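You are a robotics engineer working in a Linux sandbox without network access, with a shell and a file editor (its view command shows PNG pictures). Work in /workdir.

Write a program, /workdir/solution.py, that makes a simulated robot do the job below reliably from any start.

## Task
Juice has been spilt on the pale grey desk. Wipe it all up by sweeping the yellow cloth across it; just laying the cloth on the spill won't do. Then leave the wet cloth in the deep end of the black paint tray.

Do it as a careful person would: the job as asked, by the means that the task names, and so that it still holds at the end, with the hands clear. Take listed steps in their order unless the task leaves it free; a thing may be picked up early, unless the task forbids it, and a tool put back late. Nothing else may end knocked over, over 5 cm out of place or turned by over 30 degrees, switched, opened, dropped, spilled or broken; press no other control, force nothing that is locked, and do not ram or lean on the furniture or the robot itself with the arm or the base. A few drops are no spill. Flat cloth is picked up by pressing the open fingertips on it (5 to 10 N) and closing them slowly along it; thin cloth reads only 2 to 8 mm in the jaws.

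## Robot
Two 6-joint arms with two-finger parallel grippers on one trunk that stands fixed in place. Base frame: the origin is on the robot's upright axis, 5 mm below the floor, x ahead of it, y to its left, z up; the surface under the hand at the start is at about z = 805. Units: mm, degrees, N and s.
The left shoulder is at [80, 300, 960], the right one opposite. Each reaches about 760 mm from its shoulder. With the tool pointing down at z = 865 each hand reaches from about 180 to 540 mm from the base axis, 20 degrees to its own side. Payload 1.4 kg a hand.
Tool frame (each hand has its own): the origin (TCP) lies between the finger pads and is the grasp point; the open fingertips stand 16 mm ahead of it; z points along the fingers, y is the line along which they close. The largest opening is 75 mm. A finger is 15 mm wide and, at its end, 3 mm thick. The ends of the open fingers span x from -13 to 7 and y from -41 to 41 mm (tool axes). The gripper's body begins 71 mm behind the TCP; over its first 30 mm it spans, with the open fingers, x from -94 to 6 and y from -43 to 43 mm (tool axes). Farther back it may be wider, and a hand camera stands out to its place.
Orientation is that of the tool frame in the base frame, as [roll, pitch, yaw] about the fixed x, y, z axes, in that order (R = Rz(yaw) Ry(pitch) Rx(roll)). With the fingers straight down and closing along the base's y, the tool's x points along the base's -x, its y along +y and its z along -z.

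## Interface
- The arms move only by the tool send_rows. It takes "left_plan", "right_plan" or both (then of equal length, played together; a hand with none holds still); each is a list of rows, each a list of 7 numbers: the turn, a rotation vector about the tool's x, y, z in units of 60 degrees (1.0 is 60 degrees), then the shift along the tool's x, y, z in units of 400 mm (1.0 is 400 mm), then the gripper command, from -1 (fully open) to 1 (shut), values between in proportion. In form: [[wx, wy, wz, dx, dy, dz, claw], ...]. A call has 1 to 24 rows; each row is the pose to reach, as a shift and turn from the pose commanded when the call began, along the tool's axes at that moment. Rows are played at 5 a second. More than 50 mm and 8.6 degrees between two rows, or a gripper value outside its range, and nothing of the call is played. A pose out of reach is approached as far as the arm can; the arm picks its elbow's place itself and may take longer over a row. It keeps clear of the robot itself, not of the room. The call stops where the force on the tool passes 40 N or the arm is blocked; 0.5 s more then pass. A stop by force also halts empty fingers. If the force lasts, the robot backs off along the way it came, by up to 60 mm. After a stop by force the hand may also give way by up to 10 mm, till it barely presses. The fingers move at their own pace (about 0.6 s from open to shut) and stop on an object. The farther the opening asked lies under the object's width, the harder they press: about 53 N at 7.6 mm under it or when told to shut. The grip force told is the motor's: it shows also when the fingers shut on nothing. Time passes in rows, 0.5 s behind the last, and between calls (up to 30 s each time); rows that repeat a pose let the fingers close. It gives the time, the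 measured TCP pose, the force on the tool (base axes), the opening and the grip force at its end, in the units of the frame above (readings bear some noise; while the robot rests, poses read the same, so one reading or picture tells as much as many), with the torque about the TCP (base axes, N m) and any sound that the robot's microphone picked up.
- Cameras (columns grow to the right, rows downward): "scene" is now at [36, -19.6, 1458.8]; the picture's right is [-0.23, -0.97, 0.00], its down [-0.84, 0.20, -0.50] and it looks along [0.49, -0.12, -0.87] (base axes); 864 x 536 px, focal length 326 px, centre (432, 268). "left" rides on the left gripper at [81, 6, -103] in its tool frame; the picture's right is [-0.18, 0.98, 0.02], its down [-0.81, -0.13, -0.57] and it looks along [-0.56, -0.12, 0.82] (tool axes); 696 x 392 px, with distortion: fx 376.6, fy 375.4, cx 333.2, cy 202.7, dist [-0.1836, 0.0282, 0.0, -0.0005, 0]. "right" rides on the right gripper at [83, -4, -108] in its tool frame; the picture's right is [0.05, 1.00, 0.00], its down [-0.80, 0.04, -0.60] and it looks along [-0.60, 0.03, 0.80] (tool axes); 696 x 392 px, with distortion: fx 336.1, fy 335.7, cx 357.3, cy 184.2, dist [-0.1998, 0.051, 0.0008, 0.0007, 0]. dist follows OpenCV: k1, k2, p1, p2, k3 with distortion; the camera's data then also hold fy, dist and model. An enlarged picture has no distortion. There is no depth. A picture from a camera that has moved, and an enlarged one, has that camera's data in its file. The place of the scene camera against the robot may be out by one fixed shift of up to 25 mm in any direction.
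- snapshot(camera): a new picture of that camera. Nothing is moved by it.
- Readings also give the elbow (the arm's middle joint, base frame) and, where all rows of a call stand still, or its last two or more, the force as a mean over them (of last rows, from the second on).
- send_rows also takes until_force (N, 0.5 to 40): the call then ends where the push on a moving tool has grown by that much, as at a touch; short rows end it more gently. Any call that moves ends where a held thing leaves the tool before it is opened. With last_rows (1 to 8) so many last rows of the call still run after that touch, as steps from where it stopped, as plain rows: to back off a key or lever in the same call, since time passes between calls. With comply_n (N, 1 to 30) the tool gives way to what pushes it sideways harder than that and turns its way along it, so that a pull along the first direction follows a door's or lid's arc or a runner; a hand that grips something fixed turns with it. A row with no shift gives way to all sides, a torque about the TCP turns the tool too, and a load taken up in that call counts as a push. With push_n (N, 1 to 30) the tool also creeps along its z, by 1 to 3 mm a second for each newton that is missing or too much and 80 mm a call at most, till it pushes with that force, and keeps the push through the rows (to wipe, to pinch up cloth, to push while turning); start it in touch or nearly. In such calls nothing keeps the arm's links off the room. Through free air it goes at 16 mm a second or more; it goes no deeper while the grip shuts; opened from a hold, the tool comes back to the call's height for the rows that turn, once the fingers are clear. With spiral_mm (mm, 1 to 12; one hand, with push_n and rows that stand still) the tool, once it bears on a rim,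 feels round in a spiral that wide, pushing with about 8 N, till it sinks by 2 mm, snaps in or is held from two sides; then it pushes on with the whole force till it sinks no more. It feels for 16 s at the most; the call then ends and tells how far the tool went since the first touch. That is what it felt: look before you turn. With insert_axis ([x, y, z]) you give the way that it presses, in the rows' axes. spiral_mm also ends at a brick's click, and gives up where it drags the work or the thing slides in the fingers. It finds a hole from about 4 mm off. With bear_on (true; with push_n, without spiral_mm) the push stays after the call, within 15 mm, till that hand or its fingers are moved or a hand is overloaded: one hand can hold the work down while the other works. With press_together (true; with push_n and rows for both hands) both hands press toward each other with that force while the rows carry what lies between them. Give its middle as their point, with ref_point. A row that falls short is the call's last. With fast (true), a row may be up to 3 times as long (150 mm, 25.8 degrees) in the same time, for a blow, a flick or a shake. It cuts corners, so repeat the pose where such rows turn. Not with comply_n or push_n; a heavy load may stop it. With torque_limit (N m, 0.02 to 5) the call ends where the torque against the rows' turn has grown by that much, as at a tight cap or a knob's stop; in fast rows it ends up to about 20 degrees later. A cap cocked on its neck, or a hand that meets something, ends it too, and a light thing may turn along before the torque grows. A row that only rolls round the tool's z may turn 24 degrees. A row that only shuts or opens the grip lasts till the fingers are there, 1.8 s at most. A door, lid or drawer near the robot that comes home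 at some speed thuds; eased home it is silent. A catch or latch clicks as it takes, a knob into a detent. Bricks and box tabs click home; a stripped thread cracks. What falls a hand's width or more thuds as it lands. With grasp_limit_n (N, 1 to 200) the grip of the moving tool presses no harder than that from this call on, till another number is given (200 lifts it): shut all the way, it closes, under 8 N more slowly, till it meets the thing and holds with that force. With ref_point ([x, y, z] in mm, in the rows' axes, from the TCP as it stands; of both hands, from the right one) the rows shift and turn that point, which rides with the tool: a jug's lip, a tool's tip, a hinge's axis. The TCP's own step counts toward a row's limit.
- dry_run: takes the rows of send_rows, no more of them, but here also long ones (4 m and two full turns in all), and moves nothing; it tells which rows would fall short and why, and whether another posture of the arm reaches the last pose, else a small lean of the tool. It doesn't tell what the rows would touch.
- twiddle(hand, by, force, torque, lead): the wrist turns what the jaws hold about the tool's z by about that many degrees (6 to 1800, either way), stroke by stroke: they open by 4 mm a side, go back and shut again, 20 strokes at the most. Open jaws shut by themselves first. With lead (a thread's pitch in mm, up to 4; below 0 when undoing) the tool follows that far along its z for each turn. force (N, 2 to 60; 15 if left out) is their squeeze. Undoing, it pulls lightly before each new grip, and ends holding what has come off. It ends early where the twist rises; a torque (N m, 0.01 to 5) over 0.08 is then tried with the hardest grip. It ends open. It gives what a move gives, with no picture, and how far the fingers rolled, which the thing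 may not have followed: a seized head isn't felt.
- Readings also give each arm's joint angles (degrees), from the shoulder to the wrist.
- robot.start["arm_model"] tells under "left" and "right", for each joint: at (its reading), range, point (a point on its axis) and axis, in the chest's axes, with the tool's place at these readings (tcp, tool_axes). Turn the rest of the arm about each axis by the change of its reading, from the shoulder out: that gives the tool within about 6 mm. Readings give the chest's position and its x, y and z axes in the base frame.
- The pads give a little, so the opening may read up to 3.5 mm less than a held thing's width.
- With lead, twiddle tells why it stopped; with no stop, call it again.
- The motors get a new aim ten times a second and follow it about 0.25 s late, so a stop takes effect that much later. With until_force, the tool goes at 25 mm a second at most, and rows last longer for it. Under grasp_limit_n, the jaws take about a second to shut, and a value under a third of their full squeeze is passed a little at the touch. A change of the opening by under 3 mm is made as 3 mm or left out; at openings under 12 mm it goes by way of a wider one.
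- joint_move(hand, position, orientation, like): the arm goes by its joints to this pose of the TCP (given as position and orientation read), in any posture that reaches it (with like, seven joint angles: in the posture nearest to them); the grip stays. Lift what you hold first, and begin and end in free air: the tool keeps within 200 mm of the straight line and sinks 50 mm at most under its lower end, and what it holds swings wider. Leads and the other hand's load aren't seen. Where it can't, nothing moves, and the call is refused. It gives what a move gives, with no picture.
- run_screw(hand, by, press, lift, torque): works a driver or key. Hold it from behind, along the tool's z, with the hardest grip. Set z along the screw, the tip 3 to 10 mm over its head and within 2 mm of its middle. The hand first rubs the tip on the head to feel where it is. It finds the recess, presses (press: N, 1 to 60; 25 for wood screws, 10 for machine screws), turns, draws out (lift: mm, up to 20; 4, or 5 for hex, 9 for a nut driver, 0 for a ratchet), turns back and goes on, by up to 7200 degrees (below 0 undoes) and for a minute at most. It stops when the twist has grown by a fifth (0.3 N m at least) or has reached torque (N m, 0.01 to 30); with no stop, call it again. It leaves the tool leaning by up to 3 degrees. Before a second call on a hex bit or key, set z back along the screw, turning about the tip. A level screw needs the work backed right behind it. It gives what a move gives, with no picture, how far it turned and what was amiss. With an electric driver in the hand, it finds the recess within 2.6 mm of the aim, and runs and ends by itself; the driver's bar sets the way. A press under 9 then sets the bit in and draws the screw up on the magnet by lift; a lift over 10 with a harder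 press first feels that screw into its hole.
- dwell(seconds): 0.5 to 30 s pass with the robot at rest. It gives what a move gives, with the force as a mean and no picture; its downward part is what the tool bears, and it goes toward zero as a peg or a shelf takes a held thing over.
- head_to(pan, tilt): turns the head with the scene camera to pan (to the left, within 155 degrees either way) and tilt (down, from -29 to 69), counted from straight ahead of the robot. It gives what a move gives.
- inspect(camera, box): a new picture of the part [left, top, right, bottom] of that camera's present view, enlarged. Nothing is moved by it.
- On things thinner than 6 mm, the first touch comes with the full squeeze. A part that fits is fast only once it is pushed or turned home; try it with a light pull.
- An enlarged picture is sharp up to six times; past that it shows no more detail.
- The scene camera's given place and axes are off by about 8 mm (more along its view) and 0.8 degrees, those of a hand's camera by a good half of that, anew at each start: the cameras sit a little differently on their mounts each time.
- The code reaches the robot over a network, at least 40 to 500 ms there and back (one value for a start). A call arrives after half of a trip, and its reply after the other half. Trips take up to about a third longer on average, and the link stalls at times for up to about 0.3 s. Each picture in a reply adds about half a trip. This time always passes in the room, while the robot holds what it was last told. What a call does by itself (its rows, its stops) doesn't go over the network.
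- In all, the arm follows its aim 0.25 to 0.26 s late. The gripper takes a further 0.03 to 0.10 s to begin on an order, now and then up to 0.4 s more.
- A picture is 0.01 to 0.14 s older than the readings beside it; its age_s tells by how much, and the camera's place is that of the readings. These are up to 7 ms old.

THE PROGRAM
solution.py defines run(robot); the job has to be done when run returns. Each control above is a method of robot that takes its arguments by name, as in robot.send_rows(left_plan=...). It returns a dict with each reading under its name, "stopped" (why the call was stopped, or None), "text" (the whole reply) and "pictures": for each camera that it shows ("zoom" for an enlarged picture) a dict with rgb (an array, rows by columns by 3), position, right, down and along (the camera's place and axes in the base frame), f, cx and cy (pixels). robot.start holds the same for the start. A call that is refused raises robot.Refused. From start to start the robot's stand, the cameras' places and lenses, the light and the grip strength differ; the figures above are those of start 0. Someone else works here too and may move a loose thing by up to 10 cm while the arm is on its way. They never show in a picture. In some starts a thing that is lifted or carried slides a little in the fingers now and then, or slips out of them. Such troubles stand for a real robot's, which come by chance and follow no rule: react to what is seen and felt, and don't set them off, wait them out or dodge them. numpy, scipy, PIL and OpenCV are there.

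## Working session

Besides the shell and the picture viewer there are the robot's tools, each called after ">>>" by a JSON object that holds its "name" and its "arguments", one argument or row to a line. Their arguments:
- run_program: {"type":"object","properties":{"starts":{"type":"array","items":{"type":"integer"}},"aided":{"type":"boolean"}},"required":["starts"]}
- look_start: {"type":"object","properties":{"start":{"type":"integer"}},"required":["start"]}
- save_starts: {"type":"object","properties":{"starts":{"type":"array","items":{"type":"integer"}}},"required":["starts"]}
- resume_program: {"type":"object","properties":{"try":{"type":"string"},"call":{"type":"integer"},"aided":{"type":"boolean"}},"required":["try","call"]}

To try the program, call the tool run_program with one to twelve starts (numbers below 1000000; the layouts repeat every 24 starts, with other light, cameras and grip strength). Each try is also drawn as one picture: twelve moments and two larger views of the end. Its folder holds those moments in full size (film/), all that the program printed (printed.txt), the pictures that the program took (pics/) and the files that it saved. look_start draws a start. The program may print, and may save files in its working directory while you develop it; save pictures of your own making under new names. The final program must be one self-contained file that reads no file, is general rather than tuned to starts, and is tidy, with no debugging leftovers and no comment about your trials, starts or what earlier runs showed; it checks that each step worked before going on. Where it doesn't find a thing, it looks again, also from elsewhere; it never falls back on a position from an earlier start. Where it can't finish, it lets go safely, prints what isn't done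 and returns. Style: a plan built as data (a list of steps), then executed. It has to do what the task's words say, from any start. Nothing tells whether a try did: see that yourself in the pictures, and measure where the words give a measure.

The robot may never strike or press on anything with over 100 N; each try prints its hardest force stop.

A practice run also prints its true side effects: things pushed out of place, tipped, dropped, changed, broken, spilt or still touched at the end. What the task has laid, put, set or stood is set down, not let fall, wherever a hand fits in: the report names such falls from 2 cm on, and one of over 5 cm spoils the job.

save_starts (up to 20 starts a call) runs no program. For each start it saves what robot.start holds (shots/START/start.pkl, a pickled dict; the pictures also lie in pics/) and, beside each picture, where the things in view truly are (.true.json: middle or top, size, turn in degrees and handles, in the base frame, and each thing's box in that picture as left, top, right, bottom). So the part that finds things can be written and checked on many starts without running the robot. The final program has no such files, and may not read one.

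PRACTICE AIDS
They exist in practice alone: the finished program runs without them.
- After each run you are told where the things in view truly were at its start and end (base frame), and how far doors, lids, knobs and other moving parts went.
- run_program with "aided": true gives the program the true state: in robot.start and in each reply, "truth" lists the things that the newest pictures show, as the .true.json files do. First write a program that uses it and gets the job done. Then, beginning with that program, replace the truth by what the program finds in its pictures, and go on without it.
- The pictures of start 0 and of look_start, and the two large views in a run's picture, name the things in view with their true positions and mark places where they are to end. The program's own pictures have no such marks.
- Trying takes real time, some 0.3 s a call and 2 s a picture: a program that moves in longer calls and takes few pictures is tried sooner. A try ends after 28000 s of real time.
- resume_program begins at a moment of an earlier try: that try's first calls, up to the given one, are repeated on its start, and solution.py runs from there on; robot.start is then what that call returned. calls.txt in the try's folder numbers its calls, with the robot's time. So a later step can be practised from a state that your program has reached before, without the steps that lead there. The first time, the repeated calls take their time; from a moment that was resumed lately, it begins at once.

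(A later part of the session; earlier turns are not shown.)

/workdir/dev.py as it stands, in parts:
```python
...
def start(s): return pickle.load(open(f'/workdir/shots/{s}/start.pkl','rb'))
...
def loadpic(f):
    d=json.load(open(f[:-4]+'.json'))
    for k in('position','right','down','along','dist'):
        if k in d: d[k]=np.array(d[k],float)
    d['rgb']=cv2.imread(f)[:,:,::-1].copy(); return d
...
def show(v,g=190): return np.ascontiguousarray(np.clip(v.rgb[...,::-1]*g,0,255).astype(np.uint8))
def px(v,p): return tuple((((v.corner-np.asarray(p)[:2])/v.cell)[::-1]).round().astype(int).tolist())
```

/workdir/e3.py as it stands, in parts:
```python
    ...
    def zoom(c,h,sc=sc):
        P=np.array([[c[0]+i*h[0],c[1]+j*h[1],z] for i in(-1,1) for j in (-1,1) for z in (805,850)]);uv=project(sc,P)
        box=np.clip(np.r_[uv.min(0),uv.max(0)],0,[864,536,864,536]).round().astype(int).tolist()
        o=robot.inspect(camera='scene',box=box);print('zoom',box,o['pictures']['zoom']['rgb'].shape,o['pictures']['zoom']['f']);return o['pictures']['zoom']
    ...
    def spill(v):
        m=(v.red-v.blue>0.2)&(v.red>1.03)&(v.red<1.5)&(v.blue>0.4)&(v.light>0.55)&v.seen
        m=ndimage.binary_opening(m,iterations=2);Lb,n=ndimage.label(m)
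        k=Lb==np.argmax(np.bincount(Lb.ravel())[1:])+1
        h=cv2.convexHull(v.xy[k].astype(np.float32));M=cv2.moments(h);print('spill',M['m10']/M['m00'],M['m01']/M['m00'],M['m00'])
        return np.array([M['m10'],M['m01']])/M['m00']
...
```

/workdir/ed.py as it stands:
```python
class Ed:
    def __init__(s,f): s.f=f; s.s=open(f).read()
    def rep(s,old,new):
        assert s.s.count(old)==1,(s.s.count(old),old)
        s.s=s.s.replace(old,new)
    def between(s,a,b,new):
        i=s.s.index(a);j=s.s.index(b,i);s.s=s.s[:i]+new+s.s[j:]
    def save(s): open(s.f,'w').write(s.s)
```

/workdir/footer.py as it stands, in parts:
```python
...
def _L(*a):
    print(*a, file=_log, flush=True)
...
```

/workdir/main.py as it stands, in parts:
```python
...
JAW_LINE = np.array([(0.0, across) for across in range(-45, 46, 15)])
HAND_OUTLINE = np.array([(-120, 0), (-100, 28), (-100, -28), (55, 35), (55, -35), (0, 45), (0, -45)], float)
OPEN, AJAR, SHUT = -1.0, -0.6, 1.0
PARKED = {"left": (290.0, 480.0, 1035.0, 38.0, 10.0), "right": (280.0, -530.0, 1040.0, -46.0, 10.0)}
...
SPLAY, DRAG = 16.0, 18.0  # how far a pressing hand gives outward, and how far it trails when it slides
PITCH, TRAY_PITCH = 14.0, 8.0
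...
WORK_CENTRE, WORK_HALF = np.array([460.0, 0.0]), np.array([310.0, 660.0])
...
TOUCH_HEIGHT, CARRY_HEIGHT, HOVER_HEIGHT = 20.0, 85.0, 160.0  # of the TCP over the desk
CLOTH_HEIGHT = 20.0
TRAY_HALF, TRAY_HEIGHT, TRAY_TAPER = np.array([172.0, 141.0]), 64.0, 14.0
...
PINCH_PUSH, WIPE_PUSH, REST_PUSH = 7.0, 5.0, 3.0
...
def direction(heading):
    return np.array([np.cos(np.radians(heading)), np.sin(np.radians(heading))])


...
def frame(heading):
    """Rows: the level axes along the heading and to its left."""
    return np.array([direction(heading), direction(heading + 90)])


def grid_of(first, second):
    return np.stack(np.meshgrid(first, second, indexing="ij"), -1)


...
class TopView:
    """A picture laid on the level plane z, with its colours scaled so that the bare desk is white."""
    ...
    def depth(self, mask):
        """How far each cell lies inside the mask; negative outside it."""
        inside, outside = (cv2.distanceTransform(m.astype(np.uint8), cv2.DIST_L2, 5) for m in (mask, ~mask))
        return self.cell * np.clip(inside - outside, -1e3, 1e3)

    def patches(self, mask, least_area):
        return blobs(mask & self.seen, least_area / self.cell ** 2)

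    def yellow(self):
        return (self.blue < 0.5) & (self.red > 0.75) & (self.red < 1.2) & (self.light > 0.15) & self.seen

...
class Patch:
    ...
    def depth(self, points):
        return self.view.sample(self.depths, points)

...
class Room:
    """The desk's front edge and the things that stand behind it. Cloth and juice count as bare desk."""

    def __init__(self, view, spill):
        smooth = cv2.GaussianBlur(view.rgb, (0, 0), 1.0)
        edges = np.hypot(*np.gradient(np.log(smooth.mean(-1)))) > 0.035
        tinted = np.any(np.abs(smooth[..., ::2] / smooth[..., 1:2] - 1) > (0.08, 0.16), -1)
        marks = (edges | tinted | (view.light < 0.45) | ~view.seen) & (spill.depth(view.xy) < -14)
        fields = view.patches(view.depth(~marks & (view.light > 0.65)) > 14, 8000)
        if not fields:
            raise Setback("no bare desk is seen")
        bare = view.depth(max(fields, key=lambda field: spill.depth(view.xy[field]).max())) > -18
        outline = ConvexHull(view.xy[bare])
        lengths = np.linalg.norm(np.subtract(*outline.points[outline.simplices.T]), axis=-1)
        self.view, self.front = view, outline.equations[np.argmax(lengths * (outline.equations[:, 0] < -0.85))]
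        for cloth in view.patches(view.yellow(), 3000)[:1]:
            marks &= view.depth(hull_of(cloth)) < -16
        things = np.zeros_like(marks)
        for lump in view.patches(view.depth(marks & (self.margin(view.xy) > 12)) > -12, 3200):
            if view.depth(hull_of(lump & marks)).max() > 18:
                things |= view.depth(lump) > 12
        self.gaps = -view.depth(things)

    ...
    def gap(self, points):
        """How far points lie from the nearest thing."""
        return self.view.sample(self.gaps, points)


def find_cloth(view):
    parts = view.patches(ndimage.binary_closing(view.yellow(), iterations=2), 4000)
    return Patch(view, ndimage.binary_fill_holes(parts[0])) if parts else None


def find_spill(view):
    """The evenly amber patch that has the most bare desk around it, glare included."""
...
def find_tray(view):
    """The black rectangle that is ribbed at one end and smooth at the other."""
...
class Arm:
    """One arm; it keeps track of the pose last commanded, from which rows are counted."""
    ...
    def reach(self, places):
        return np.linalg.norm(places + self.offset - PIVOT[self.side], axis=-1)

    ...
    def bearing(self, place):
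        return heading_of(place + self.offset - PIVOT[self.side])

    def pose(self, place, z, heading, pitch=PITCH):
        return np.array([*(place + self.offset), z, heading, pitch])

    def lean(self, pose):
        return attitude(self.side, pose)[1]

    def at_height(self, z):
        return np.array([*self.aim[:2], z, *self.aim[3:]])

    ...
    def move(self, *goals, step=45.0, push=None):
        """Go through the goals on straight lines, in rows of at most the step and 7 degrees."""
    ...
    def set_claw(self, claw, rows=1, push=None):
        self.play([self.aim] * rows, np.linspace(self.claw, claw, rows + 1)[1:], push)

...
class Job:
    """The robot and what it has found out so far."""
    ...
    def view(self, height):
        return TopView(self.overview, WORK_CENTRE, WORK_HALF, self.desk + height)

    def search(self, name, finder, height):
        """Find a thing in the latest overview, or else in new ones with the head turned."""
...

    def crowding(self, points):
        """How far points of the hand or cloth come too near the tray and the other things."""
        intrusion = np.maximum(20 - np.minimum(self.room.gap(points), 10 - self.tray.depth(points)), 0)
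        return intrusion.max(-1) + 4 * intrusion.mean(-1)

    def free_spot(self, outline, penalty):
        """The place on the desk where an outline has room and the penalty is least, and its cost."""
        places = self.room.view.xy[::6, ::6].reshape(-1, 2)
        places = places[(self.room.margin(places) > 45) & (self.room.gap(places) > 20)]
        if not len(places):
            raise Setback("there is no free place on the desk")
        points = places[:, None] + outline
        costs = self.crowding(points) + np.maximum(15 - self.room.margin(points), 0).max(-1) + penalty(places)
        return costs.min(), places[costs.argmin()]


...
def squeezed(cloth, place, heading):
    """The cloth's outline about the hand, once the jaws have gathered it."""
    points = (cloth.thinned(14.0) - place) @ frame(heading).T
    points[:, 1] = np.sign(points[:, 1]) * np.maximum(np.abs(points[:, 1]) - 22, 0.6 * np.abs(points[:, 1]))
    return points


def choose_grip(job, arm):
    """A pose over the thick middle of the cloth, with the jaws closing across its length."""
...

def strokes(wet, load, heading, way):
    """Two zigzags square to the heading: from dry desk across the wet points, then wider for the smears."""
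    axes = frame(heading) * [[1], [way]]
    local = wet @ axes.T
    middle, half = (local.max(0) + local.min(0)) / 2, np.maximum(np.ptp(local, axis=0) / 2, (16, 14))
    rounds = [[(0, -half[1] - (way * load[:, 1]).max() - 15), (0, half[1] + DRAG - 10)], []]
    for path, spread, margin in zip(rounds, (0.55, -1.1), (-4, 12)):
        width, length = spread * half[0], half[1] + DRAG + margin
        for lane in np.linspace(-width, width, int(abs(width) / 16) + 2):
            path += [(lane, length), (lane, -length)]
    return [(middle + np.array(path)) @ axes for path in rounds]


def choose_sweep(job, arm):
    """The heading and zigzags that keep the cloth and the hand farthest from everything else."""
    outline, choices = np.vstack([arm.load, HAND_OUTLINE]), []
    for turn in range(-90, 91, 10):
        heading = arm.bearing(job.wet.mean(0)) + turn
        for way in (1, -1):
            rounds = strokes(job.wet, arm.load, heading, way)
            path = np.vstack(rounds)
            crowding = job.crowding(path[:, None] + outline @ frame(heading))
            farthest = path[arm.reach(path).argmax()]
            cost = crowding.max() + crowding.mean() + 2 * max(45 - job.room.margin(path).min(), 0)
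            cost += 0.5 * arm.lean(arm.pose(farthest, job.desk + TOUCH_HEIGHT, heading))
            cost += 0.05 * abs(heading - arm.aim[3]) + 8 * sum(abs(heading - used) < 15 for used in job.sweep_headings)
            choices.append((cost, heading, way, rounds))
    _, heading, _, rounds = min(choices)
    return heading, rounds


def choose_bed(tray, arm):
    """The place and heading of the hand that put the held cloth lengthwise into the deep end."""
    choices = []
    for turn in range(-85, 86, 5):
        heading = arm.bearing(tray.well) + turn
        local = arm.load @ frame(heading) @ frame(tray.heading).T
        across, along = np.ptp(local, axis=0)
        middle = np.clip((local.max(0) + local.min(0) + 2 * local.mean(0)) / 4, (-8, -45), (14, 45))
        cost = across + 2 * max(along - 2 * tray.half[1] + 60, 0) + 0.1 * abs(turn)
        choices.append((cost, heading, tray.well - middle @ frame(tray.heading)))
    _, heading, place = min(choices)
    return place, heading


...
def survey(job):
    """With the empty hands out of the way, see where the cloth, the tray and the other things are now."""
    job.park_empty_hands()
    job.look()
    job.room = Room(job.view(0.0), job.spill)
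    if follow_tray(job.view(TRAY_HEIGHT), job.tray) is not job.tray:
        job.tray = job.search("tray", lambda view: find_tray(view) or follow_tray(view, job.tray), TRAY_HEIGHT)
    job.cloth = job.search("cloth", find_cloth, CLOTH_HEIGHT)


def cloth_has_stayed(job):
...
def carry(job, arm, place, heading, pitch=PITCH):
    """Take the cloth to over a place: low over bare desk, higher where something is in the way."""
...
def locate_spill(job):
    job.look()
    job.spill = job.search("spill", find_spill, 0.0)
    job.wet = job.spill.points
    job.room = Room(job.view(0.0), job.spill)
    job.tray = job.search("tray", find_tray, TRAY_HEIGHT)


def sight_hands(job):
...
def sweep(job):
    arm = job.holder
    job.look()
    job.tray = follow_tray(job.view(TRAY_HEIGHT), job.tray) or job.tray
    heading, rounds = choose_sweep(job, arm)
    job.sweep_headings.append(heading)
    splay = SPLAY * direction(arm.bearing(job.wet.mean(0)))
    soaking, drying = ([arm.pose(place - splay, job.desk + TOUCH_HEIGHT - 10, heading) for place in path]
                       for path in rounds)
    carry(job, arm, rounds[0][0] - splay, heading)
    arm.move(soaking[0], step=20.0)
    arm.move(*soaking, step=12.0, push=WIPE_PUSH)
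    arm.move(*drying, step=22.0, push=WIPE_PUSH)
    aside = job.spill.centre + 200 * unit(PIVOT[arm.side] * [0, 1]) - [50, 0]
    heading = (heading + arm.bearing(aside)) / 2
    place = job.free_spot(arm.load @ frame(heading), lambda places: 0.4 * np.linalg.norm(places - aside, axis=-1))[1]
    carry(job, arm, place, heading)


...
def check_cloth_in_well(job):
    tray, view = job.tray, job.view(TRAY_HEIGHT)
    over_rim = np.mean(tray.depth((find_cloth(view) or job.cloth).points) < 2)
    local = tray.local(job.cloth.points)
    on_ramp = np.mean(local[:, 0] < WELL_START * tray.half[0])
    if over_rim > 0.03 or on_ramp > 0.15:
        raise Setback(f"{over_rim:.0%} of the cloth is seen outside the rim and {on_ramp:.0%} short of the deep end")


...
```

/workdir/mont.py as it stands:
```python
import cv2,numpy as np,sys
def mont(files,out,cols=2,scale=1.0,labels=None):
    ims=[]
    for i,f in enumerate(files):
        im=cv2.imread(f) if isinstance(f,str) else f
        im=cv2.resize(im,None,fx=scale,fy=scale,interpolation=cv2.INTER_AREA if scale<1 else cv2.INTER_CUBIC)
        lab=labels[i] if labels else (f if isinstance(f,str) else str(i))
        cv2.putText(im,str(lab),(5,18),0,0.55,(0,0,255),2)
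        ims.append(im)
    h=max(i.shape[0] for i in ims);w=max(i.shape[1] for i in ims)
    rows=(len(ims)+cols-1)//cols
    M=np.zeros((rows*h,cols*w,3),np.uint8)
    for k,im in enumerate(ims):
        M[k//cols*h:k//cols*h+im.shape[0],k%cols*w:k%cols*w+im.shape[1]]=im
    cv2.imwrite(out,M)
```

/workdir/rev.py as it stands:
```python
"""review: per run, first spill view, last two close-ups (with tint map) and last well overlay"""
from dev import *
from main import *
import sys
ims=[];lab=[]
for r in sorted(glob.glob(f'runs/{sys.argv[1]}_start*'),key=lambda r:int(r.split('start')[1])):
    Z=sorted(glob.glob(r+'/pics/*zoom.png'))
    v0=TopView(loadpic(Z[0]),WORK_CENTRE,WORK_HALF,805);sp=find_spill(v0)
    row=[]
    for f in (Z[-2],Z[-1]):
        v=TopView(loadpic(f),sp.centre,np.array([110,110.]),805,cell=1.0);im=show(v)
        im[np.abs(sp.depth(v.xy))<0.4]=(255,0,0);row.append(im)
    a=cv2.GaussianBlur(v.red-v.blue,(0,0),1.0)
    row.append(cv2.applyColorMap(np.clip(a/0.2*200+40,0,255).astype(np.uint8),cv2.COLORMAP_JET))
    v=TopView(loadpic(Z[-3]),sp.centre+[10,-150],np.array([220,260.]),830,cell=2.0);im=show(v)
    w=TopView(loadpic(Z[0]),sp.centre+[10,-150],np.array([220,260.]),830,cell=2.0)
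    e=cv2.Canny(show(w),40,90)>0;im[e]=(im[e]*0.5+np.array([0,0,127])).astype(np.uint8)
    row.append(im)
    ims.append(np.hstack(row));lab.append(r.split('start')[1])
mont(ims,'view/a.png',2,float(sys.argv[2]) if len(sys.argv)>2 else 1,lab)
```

```bash
cd /workdir; python rev.py 009 1.05; grep "well check" runs/009_*/log.txt | cut -c15-; grep -h "short\|reach\|stopped" runs/009_*/log.txt | cut -c1-250 | head; for s in 32 40; do sed -n '/== lay the/,/== see that the cl/p' runs/009_start$s/log.txt | sed 's/\.0\b//g;s/, /,/g'; done
```

```text
25/log.txt:well check 0.0014792899408284023 0.0 [113.0, 1.0] [166.0, 142.0]
26/log.txt:well check 0.025952960259529603 0.0 [109.0, 1.0] [163.0, 129.0]
27/log.txt:well check 0.0 0.0 [101.0, -15.0] [166.0, 154.0]
29/log.txt:well check 0.0 0.0 [109.0, 6.0] [176.0, 139.0]
30/log.txt:well check 0.007815043959622273 0.0 [102.0, 27.0] [168.0, 142.0]
31/log.txt:well check 0.0 0.0 [102.0, 4.0] [170.0, 135.0]
32/log.txt:well check 0.0 0.0 [116.0, -4.0] [176.0, 148.0]
33/log.txt:well check 0.0 0.0 [106.0, 6.0] [174.0, 144.0]
34/log.txt:well check 0.0 0.0 [120.0, -3.0] [176.0, 132.0]
35/log.txt:well check 0.0 0.0 [108.0, 20.0] [174.0, 130.0]
37/log.txt:well check 0.0 0.0 [108.0, -4.0] [170.0, 146.0]
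40/log.txt:well check 0.0 0.0 [112.0, 16.0] [158.0, 128.0]
== lay the cloth in the deep end
t=114 right 4  goal [429,47,971,23,14] at [431,44,970] w 12.7 F [-4,-3,-3] tw 1.5  
t=115.8 right 6  goal [479,-105,960,0,8] at [481,-106,964] w 12.4 F [-6,-3,-4] tw 2.4  
bed [479,-105,960,0,8] well [482,-101] [484,-210]
t=118.1 right 7  goal [479,-105,829,0,8] at [484,-103,844] w 12.4 F [0,0,2] tw 2.4  
t=119.8 right 6 push goal [479,-105,829,0,8] at [484,-103,830] w 12.4 F [1,1,2] tw 2.4  
t=121.6 right 6 push goal [479,-105,829,0,8] at [485,-102,825] w 12.4 F [-0,0,4] tw 2.7  
t=123.3 right 6 push goal [479,-105,829,0,8] at [486,-101,824] w 12.4 F [-1,0,4] tw 2.7  
t=129.3 right 2  goal [479,-105,829,0,8] at [485,-106,818] w 60.5 F [3,2,3] tw 1.2  
== take the hands away
t=131 right 6  goal [479,-105,979,0,8] at [483,-107,953] w 60.5 F [-0,0,-1] tw 0.8  
t=134.6 right 11  goal [280,-530,1040,-46,10] at [278,-530,1042] w 60.5 F [-0,1,0] tw 0.5  
== see that the cloth lies well
== lay the cloth in the deep end
t=119.1 right 3  goal [381,32,976,35,14] at [381,34,986] w 15.5 F [-4,-6,-4] tw 1.1  
t=122 right 6  goal [442,-122,965,-1,8] at [438,-116,957] w 15.1 F [-8,-4,-4] tw 2.8  
bed [442,-122,965,-1,8] well [450,-127] [445,-223]
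t=124.5 right 7  goal [442,-122,834,-1,8] at [442,-115,837] w 15.1 F [0,0,2] tw 2.6  
t=126.4 right 6 push goal [442,-122,834,-1,8] at [442,-114,835] w 15.1 F [2,1,5] tw 2.7  
t=132.5 right 2  goal [442,-122,834,-1,8] at [443,-116,832] w 60.2 F [-0,-1,2] tw 0.9  
== take the hands away
t=134.3 right 6  goal [442,-122,976,-1,8] at [442,-117,968] w 60.2 F [-7,-4,-3] tw 0.6  
t=137 right 10  goal [280,-530,1040,-46,10] at [278,-526,1032] w 60.2 F [-5,5,-5] tw 0.4  
== see that the cloth lies well
```

View /workdir/view/a.png

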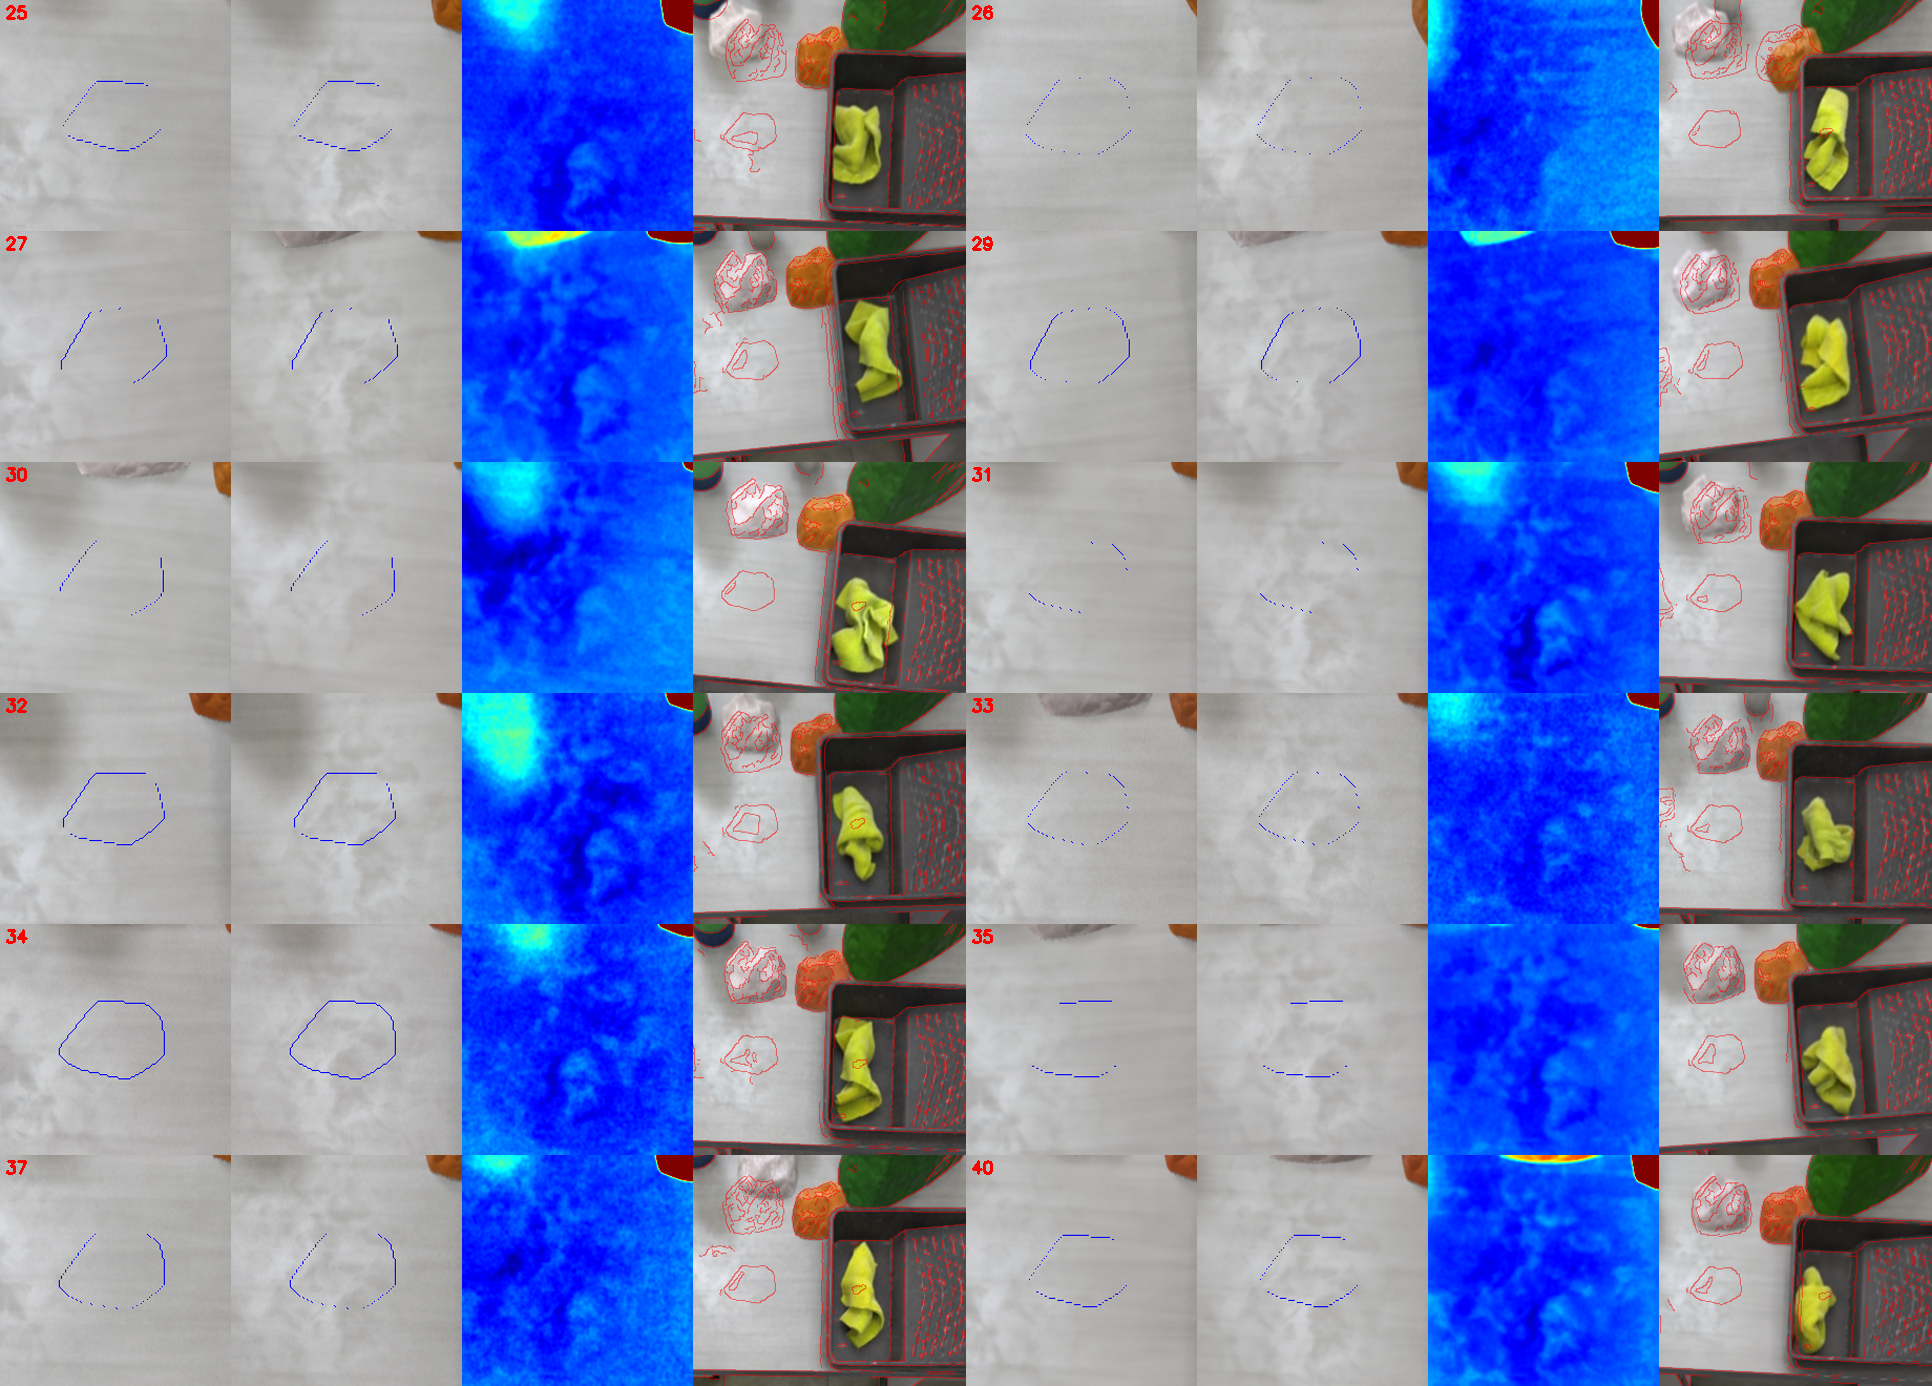

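```bash
cd /workdir && grep "^sweep" runs/009_*/log.txt | cut -c15- | tr '\n' ' '; python -c "
from dev import *
from main import *
ims=[];lab=[]
for s in (25,26,31,37,40):
    r=f'runs/009_start{s}';Z=sorted(glob.glob(r+'/pics/*zoom.png'))
    c=find_spill(TopView(loadpic(Z[0]),WORK_CENTRE,WORK_HALF,805)).centre
    d=cv2.imread(glob.glob(r+'/dbg*sweep.png')[0]);v=TopView(loadpic(Z[0]),WORK_CENTRE,WORK_HALF,805);x,y=px(v,c)
    d=cv2.copyMakeBorder(d,200,200,200,200,0);ims.append(cv2.resize(d[y+200-110:y+200+70,x+200-120:x+200+110],None,fx=1.33,fy=1.33));lab.append(s)
    for k in (7,8,10,11,12):
        ims.append(show(TopView(loadpic(Z[k]),c+[40,10],np.array([180,230.]),805,1.5)));lab.append(Z[k][-12:-9])
mont(ims,'view/a.png',6,1,lab)"
```

```text
25/log.txt:sweep -14 16 spill [538.0, 88.0] 26/log.txt:sweep -20 16 spill [420.0, -6.0] 27/log.txt:sweep -84 18 spill [476.0, 117.0] 29/log.txt:sweep 14 16 spill [473.0, 100.0] 30/log.txt:sweep -91 18 spill [426.0, -14.0] 31/log.txt:sweep -5 16 spill [529.0, 79.0] 32/log.txt:sweep -3 16 spill [513.0, 106.0] 33/log.txt:sweep -89 18 spill [505.0, 54.0] 34/log.txt:sweep -87 18 spill [507.0, 68.0] 35/log.txt:sweep -112 18 spill [471.0, 132.0] 37/log.txt:sweep 8 16 spill [474.0, 43.0] 40/log.txt:sweep -9 16 spill [503.0, 59.0] 
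```

View /workdir/view/a.png

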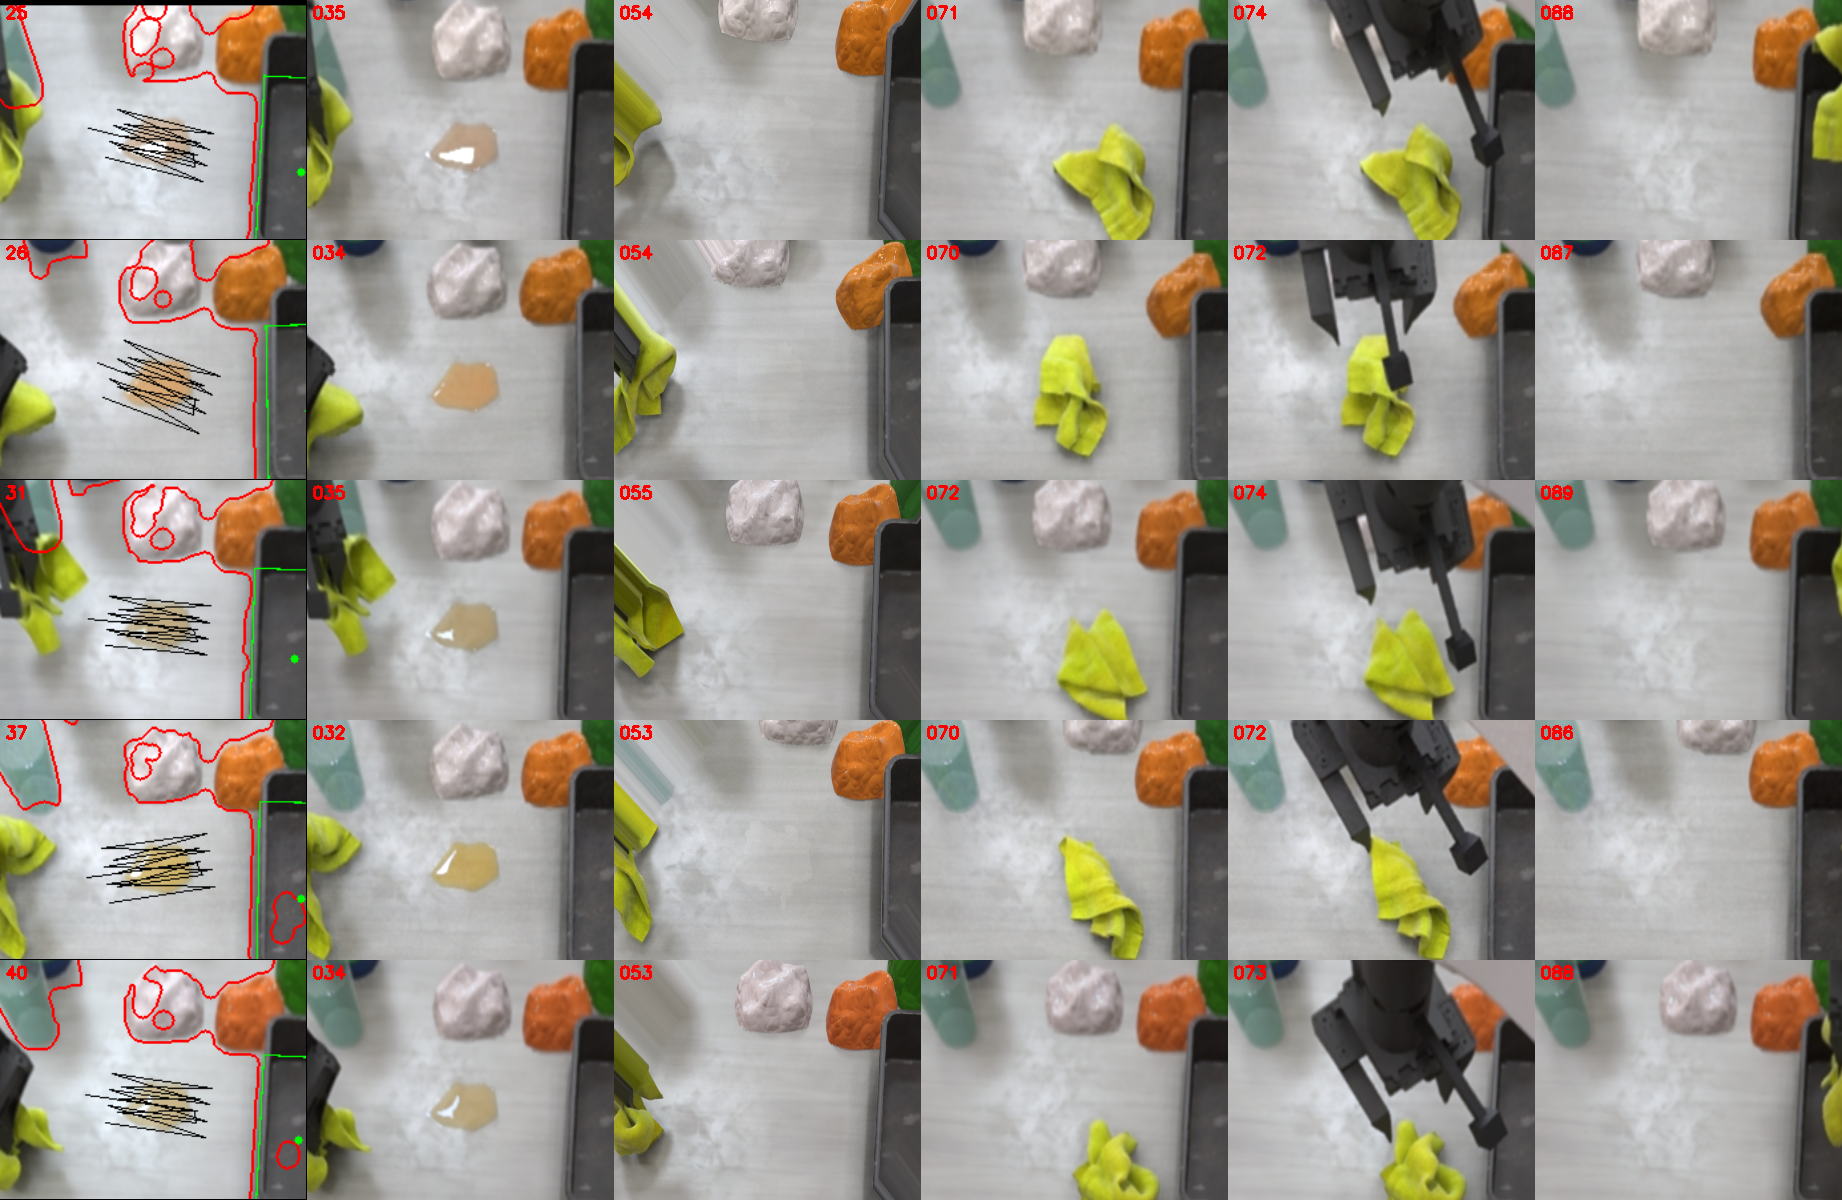

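```bash
cd /workdir && python - <<'E'
from ed import Ed
e=Ed('main.py')
e.between("def strokes","def choose_bed",'''def strokes(wet, load, heading, way):
    """Two zigzags square to the heading: from dry desk across the wet points, then wider for the smears."""
    axes = frame(heading) * [[1], [way]]
    local = wet @ axes.T
    middle, half = (local.max(0) + local.min(0)) / 2, np.maximum(np.ptp(local, axis=0) / 2, (16, 20))
    rounds = [[(0, -half[1] - (way * load[:, 1]).max()), (0, half[1] - 10)], []]
    for path, spread, margin in zip(rounds, (0.55, -1.1), (-4, 12)):
        width, length = spread * half[0], half[1] + margin
        for lane in np.linspace(-width, width, int(abs(width) / 16) + 2):
            path += [(lane, length), (lane, -length)]
    return [(middle + np.array(path)) @ axes for path in rounds]


def kept_clear(job, path, outline):
    """The path with its corners drawn back from other things, and what that costs at each corner."""
    shifts = grid_of(np.arange(-32, 33, 8), np.arange(-32, 33, 8)).reshape(-1, 2)
    places = path[:, None] + shifts
    costs = np.linalg.norm(shifts, axis=-1) + 3 * np.maximum(45 - job.room.margin(places), 0)
    costs += 3 * np.maximum(12 - job.clearance(places[:, :, None] + outline).min(-1), 0)
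    return path + shifts[costs.argmin(-1)], costs.min(-1)


def choose_sweep(job, arm):
    """The heading and zigzags that keep the cloth and the hand best clear of everything else."""
    outline, choices = np.vstack([arm.load * (1.1, 1.0), HAND_OUTLINE]), []
    for turn in range(-90, 91, 10):
        heading = arm.bearing(job.wet.mean(0)) + turn
        nose = job.wet.mean(0) + np.outer(np.arange(80, 160, 10), direction(heading))
        for way in (1, -1):
            rounds, losses = zip(*(kept_clear(job, path, outline @ frame(heading))
                                   for path in strokes(job.wet, arm.load, heading, way)))
            farthest = rounds[1][arm.reach(rounds[1]).argmax()]
            cost = np.hstack(losses).max() + 3 * np.hstack(losses).mean()
            cost += 1.5 * np.maximum(40 - job.room.gap(nose), 0)[job.tray.depth(nose) < -60].max(initial=0)
            cost += 0.5 * arm.lean(arm.pose(farthest, job.desk + TOUCH_HEIGHT, heading))
            cost += 0.05 * abs(heading - arm.aim[3]) + 8 * sum(abs(heading - used) < 15 for used in job.sweep_headings)
            choices.append((cost, heading, way, rounds))
    _, heading, _, rounds = min(choices)
    return heading, rounds


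def overdrawn(path, centre, heading, bearing):
    """The places to command so that a pressing hand, which splays and trails, follows the path."""
    across = direction(heading + 90)
    return path + DRAG * np.outer(np.sign((path - centre) @ across), across) - SPLAY * direction(bearing)


''')
e.between("    splay = SPLAY","    arm.move(soaking[0]",'''    centre = rounds[1].mean(0)
    rounds = [overdrawn(path, centre, heading, arm.bearing(centre)) for path in rounds]
    soaking, drying = ([arm.pose(place, job.desk + TOUCH_HEIGHT - 10, heading) for place in path] for path in rounds)
    carry(job, arm, rounds[0][0], heading)
''')
e.between("    def crowding","    def free_spot",'''    def clearance(self, points):
        """How far points lie from the tray and the other things."""
        return np.minimum(self.room.gap(points), 10 - self.tray.depth(points))

    def crowding(self, outlines):
        """A cost for outlines of the hand or cloth that come near other things."""
        intrusion = np.maximum(20 - self.clearance(outlines), 0)
        return intrusion.max(-1) + 4 * intrusion.mean(-1)

''')
e.rep("        self.gaps = -view.depth(things)","        self.gaps = -view.depth(view.depth(view.depth(things) > -28) > 28)")
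e.rep("OPEN, AJAR, SHUT = -1.0, -0.6, 1.0","OPEN, AJAR, SHUT = -1.0, -0.35, 1.0")
e.rep("(find_cloth(view) or job.cloth).points) < 2)","(find_cloth(view) or job.cloth).points) < -6)")
e.save()
E
cat > t5.py <<'E'
from dev import *
import time,main,sys
from main import *
class Rb: pass
ims=[];lab=[]
for r in sum([sorted(glob.glob(f'runs/{a}_start*')) for a in sys.argv[1:]],[]):
    rb=Rb();rb.start=start(0);job=Job(rb)
    job.overview=loadpic(sorted(glob.glob(r+'/pics/*zoom.png'))[0])
    v=job.view(0);job.spill=find_spill(v);job.wet=job.spill.points
    job.room=Room(v,job.spill);job.tray=find_tray(job.view(64));job.cloth=find_cloth(job.view(20))
    R,L=job.arms;g=choose_grip(job,L);L.load=squeezed(job.cloth,g[:2],g[3]);L.aim=g;t=time.process_time()
    h,path=choose_sweep(job,L);path=np.vstack(path);t=time.process_time()-t
    print(r[14:],round(h),round(t,1),end='; ')
    im=show(v);im[np.abs(job.room.gaps)<2.5]=(0,0,255);im[np.abs(job.room.margin(v.xy))<1.2]=(255,0,0)
    for q in path:
        for p in q+L.load@frame(h): cv2.circle(im,px(v,p),0,(0,120,0),-1)
    cv2.polylines(im,[np.array([px(v,p) for p in path])],False,(0,0,0),1)
    cv2.polylines(im,[np.array([px(v,p) for p in g[:2]+JAW_LINE@frame(g[3])])],False,(255,0,0),2)
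    x,y=px(v,job.spill.centre);im=cv2.copyMakeBorder(im,200,200,200,200,0)
    ims.append(im[y+100:y+310,x+30:x+300]);lab.append(r[14:])
mont(ims,'view/a.png',6,1.15,lab)
E
python t5.py 008 009
```

```text
0 -91 0.4; 12 -112 0.4; 17 -111 0.3; 21 -92 0.4; 25 -104 0.4; 26 -130 0.5; 27 -113 0.4; 29 -116 0.5; 30 49 0.4; 31 -97 0.4; 32 -92 0.3; 33 -86 0.3; 34 -85 0.4; 35 -111 0.4; 37 -125 0.5; 40 -99 0.3; 
```

View /workdir/view/a.png

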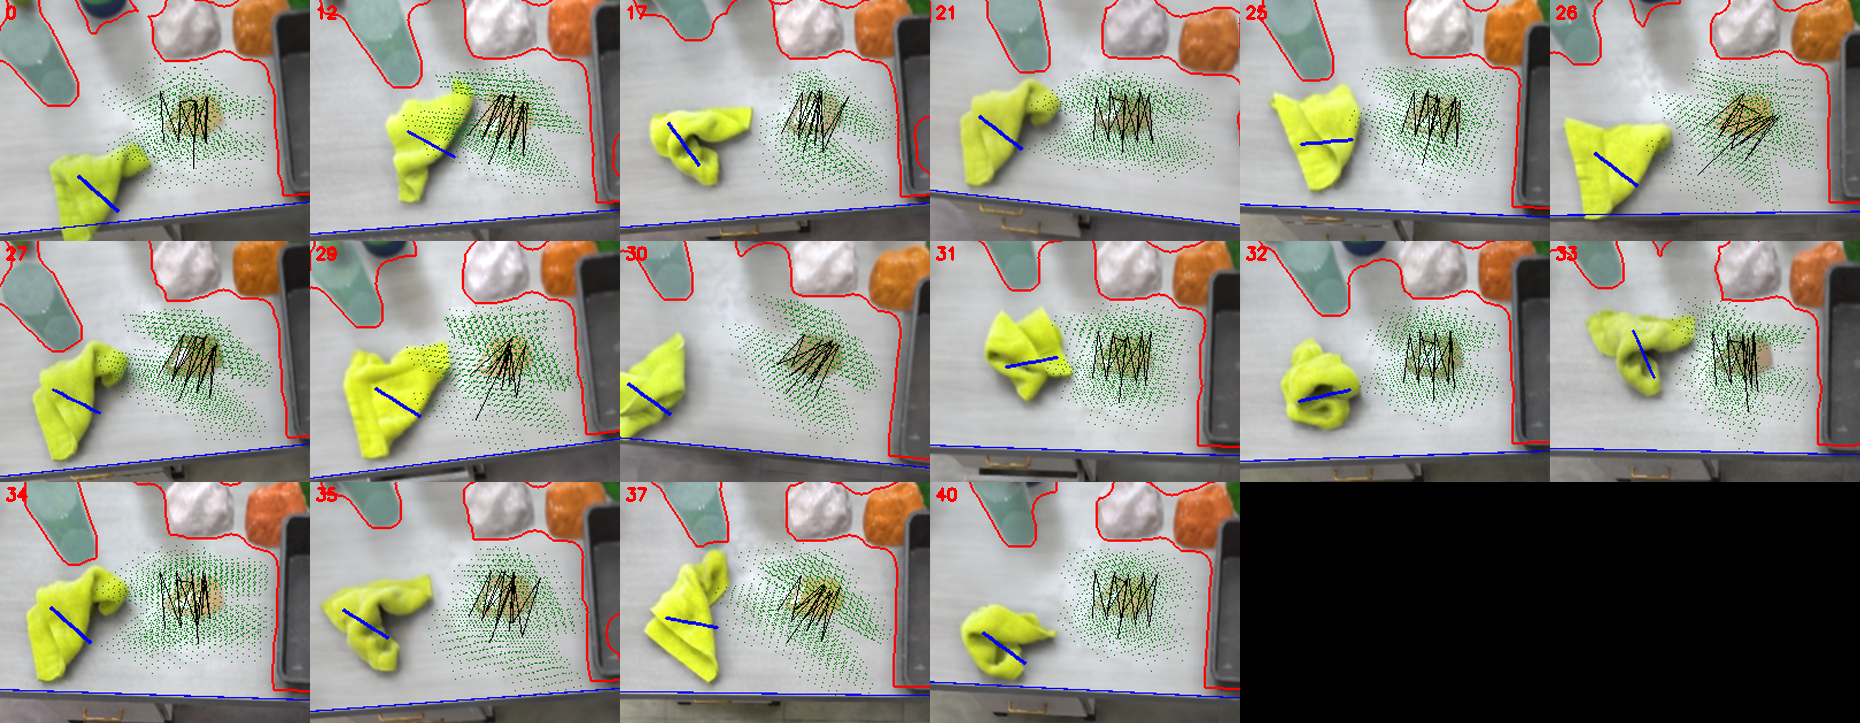

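```bash
cd /workdir && python - <<'E'
from ed import Ed
e=Ed('main.py')
e.rep('''    """The desk's front edge and the things that stand behind it. Cloth and juice count as bare desk."""

    def __init__(self, view, spill):''','''    """The desk's front edge and the things that stand behind it, apart from the cloth and the tray."""

    def __init__(self, view, spill, tray):''')
e.rep('''        for cloth in view.patches(view.yellow(), 3000)[:1]:''','''        marks &= (self.margin(view.xy) > 12) & (tray.depth(view.xy) < -20)
        for cloth in view.patches(view.yellow(), 3000)[:1]:''')
e.rep("view.depth(marks & (self.margin(view.xy) > 12)) > -12","view.depth(marks) > -12")
e.rep('''    job.room = Room(job.view(0.0), job.spill)
    if follow_tray''','''    if follow_tray''')
e.rep('''    job.cloth = job.search("cloth", find_cloth, CLOTH_HEIGHT)
''','''    job.cloth = job.search("cloth", find_cloth, CLOTH_HEIGHT)
    job.room = Room(job.view(0.0), job.spill, job.tray)
''')
e.rep('''    job.room = Room(job.view(0.0), job.spill)
    job.tray = job.search("tray", find_tray, TRAY_HEIGHT)
''','''    job.tray = job.search("tray", find_tray, TRAY_HEIGHT)
    job.room = Room(job.view(0.0), job.spill, job.tray)
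''')
e.rep("np.maximum(12 - job.clearance(","np.maximum(2 - job.clearance(")
e.rep("(-120, 0), (-100, 28), (-100, -28)","(-135, 0), (-120, 32), (-120, -32)")
e.rep("cost += 0.05 * abs(heading - arm.aim[3]) + 8 *","cost += 0.004 * turn ** 2 + 0.1 * abs(heading - arm.aim[3])\n            cost += 15 *")
e.rep("np.maximum(40 - job.room.gap(nose), 0)[job.tray.depth(nose) < -60].max(initial=0)","max(40 - job.room.gap(nose).min(), 0)")
e.save()
E
sed -i 's/job.room=Room(v,job.spill);job.tray=find_tray(job.view(64));/job.tray=find_tray(job.view(64));job.room=Room(v,job.spill,job.tray);/' t5.py; python t5.py 008 009
```

```text
0 -71 0.4; 12 -72 0.4; 17 -91 0.3; 21 -82 0.4; 25 -104 0.4; 26 -80 0.4; 27 -83 0.4; 29 -106 0.5; 30 -91 0.4; 31 -97 0.4; 32 -82 0.3; 33 -76 0.4; 34 -85 0.5; 35 -111 0.5; 37 -95 0.5; 40 -79 0.4; 
```

View /workdir/view/a.png

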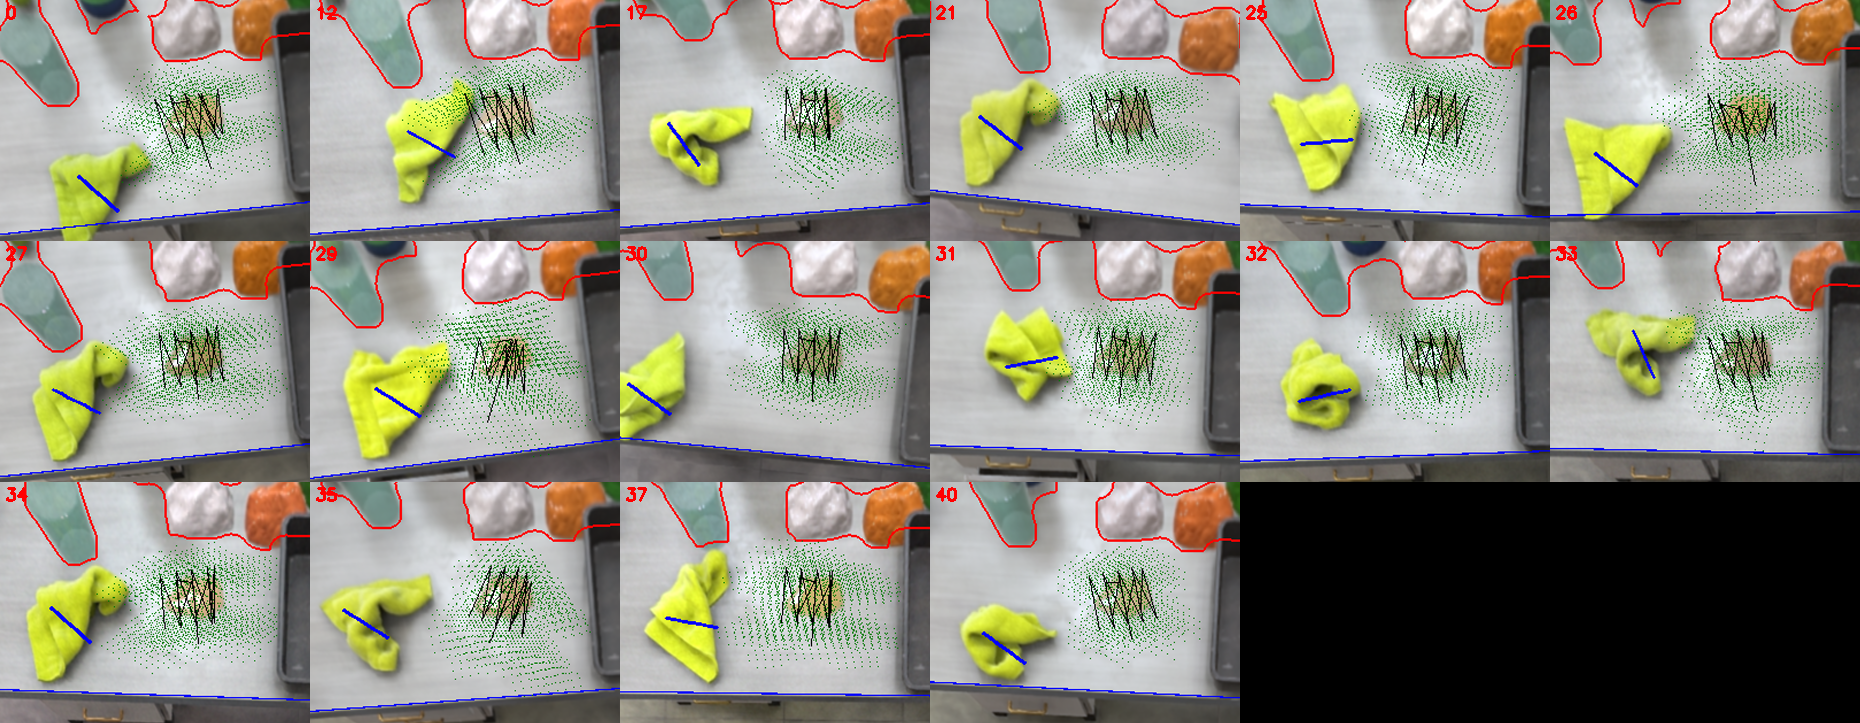

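```bash
cd /workdir && cat > mkfault.py <<'E'
from dev import *
import sys
M=eval(sys.argv[1])
key={round(float(start(s)['pictures']['scene']['f']),1):m for s,m in M.items()}
open('fault.py','w').write('''

_MODES = %r
_state = {"done": False}
def _mode(robot):
    f = float(robot.start["pictures"]["scene"]["f"])
    return _MODES[min(_MODES, key=lambda k: abs(k - f))]
def _lose(arm, lift=0):
    _state["done"] = True; _L("FAULT"); load, arm.load = arm.load, None
    arm.set_claw(OPEN); arm.move(arm.at_height(arm.aim[2] + lift + 1)); arm.load = load; arm.set_claw(SHUT)
_carry = carry
def carry(job, arm, place, heading, pitch=PITCH):
    m = _mode(job.robot)
    if not _state["done"]:
        if m == "carry":
            _carry(job, arm, (place + arm.place) / 2, (heading + arm.aim[3]) / 2, pitch); _lose(arm, 20)
        if m in ("rim", "rim2") and pitch == TRAY_PITCH:
            way = np.linspace(arm.place, place, 50); k = np.argmax(job.tray.depth(way) > (5 if m == "rim" else -8))
            _carry(job, arm, way[k], arm.aim[3] + (heading - arm.aim[3]) * k / 50, pitch); _lose(arm)
        if m == "ramp" and pitch == TRAY_PITCH:
            _state["done"] = True; place = place - 120 * direction(job.tray.heading)
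    _carry(job, arm, place, heading, pitch)
    if not _state["done"] and m == "well" and pitch == TRAY_PITCH: _lose(arm)
_play3 = Arm.play
def _play4(self, poses, claws=None, push=None):
    if not _state["done"] and _mode(self.robot) == "sweep" and push == WIPE_PUSH:
        _play3(self, poses[:8], None, push); _lose(self, 70)
    _play3(self, poses, claws, push)
Arm.play = _play4
_cg2 = choose_grip
def choose_grip(job, arm):
    g = _cg2(job, arm); m = _mode(job.robot)
    if not _state["done"] and m in ("miss", "edge"):
        _state["done"] = True; g[:2] += (0, 115) if m == "miss" else (-35, 45)
    return g
'''%key)
print(key)
E
python mkfault.py "{2:'carry',13:'sweep',3:'rim',5:'rim',16:'rim2',7:'well',9:'ramp',8:'miss',12:'edge',1:'edge'}" && cat main.py footer.py fault.py > solution.py
```

```text
{341.6: 'carry', 337.9: 'sweep', 377.7: 'rim', 322.9: 'rim', 327.5: 'rim2', 381.6: 'well', 357.9: 'ramp', 415.5: 'miss', 438.7: 'edge', 416.3: 'edge'}
```

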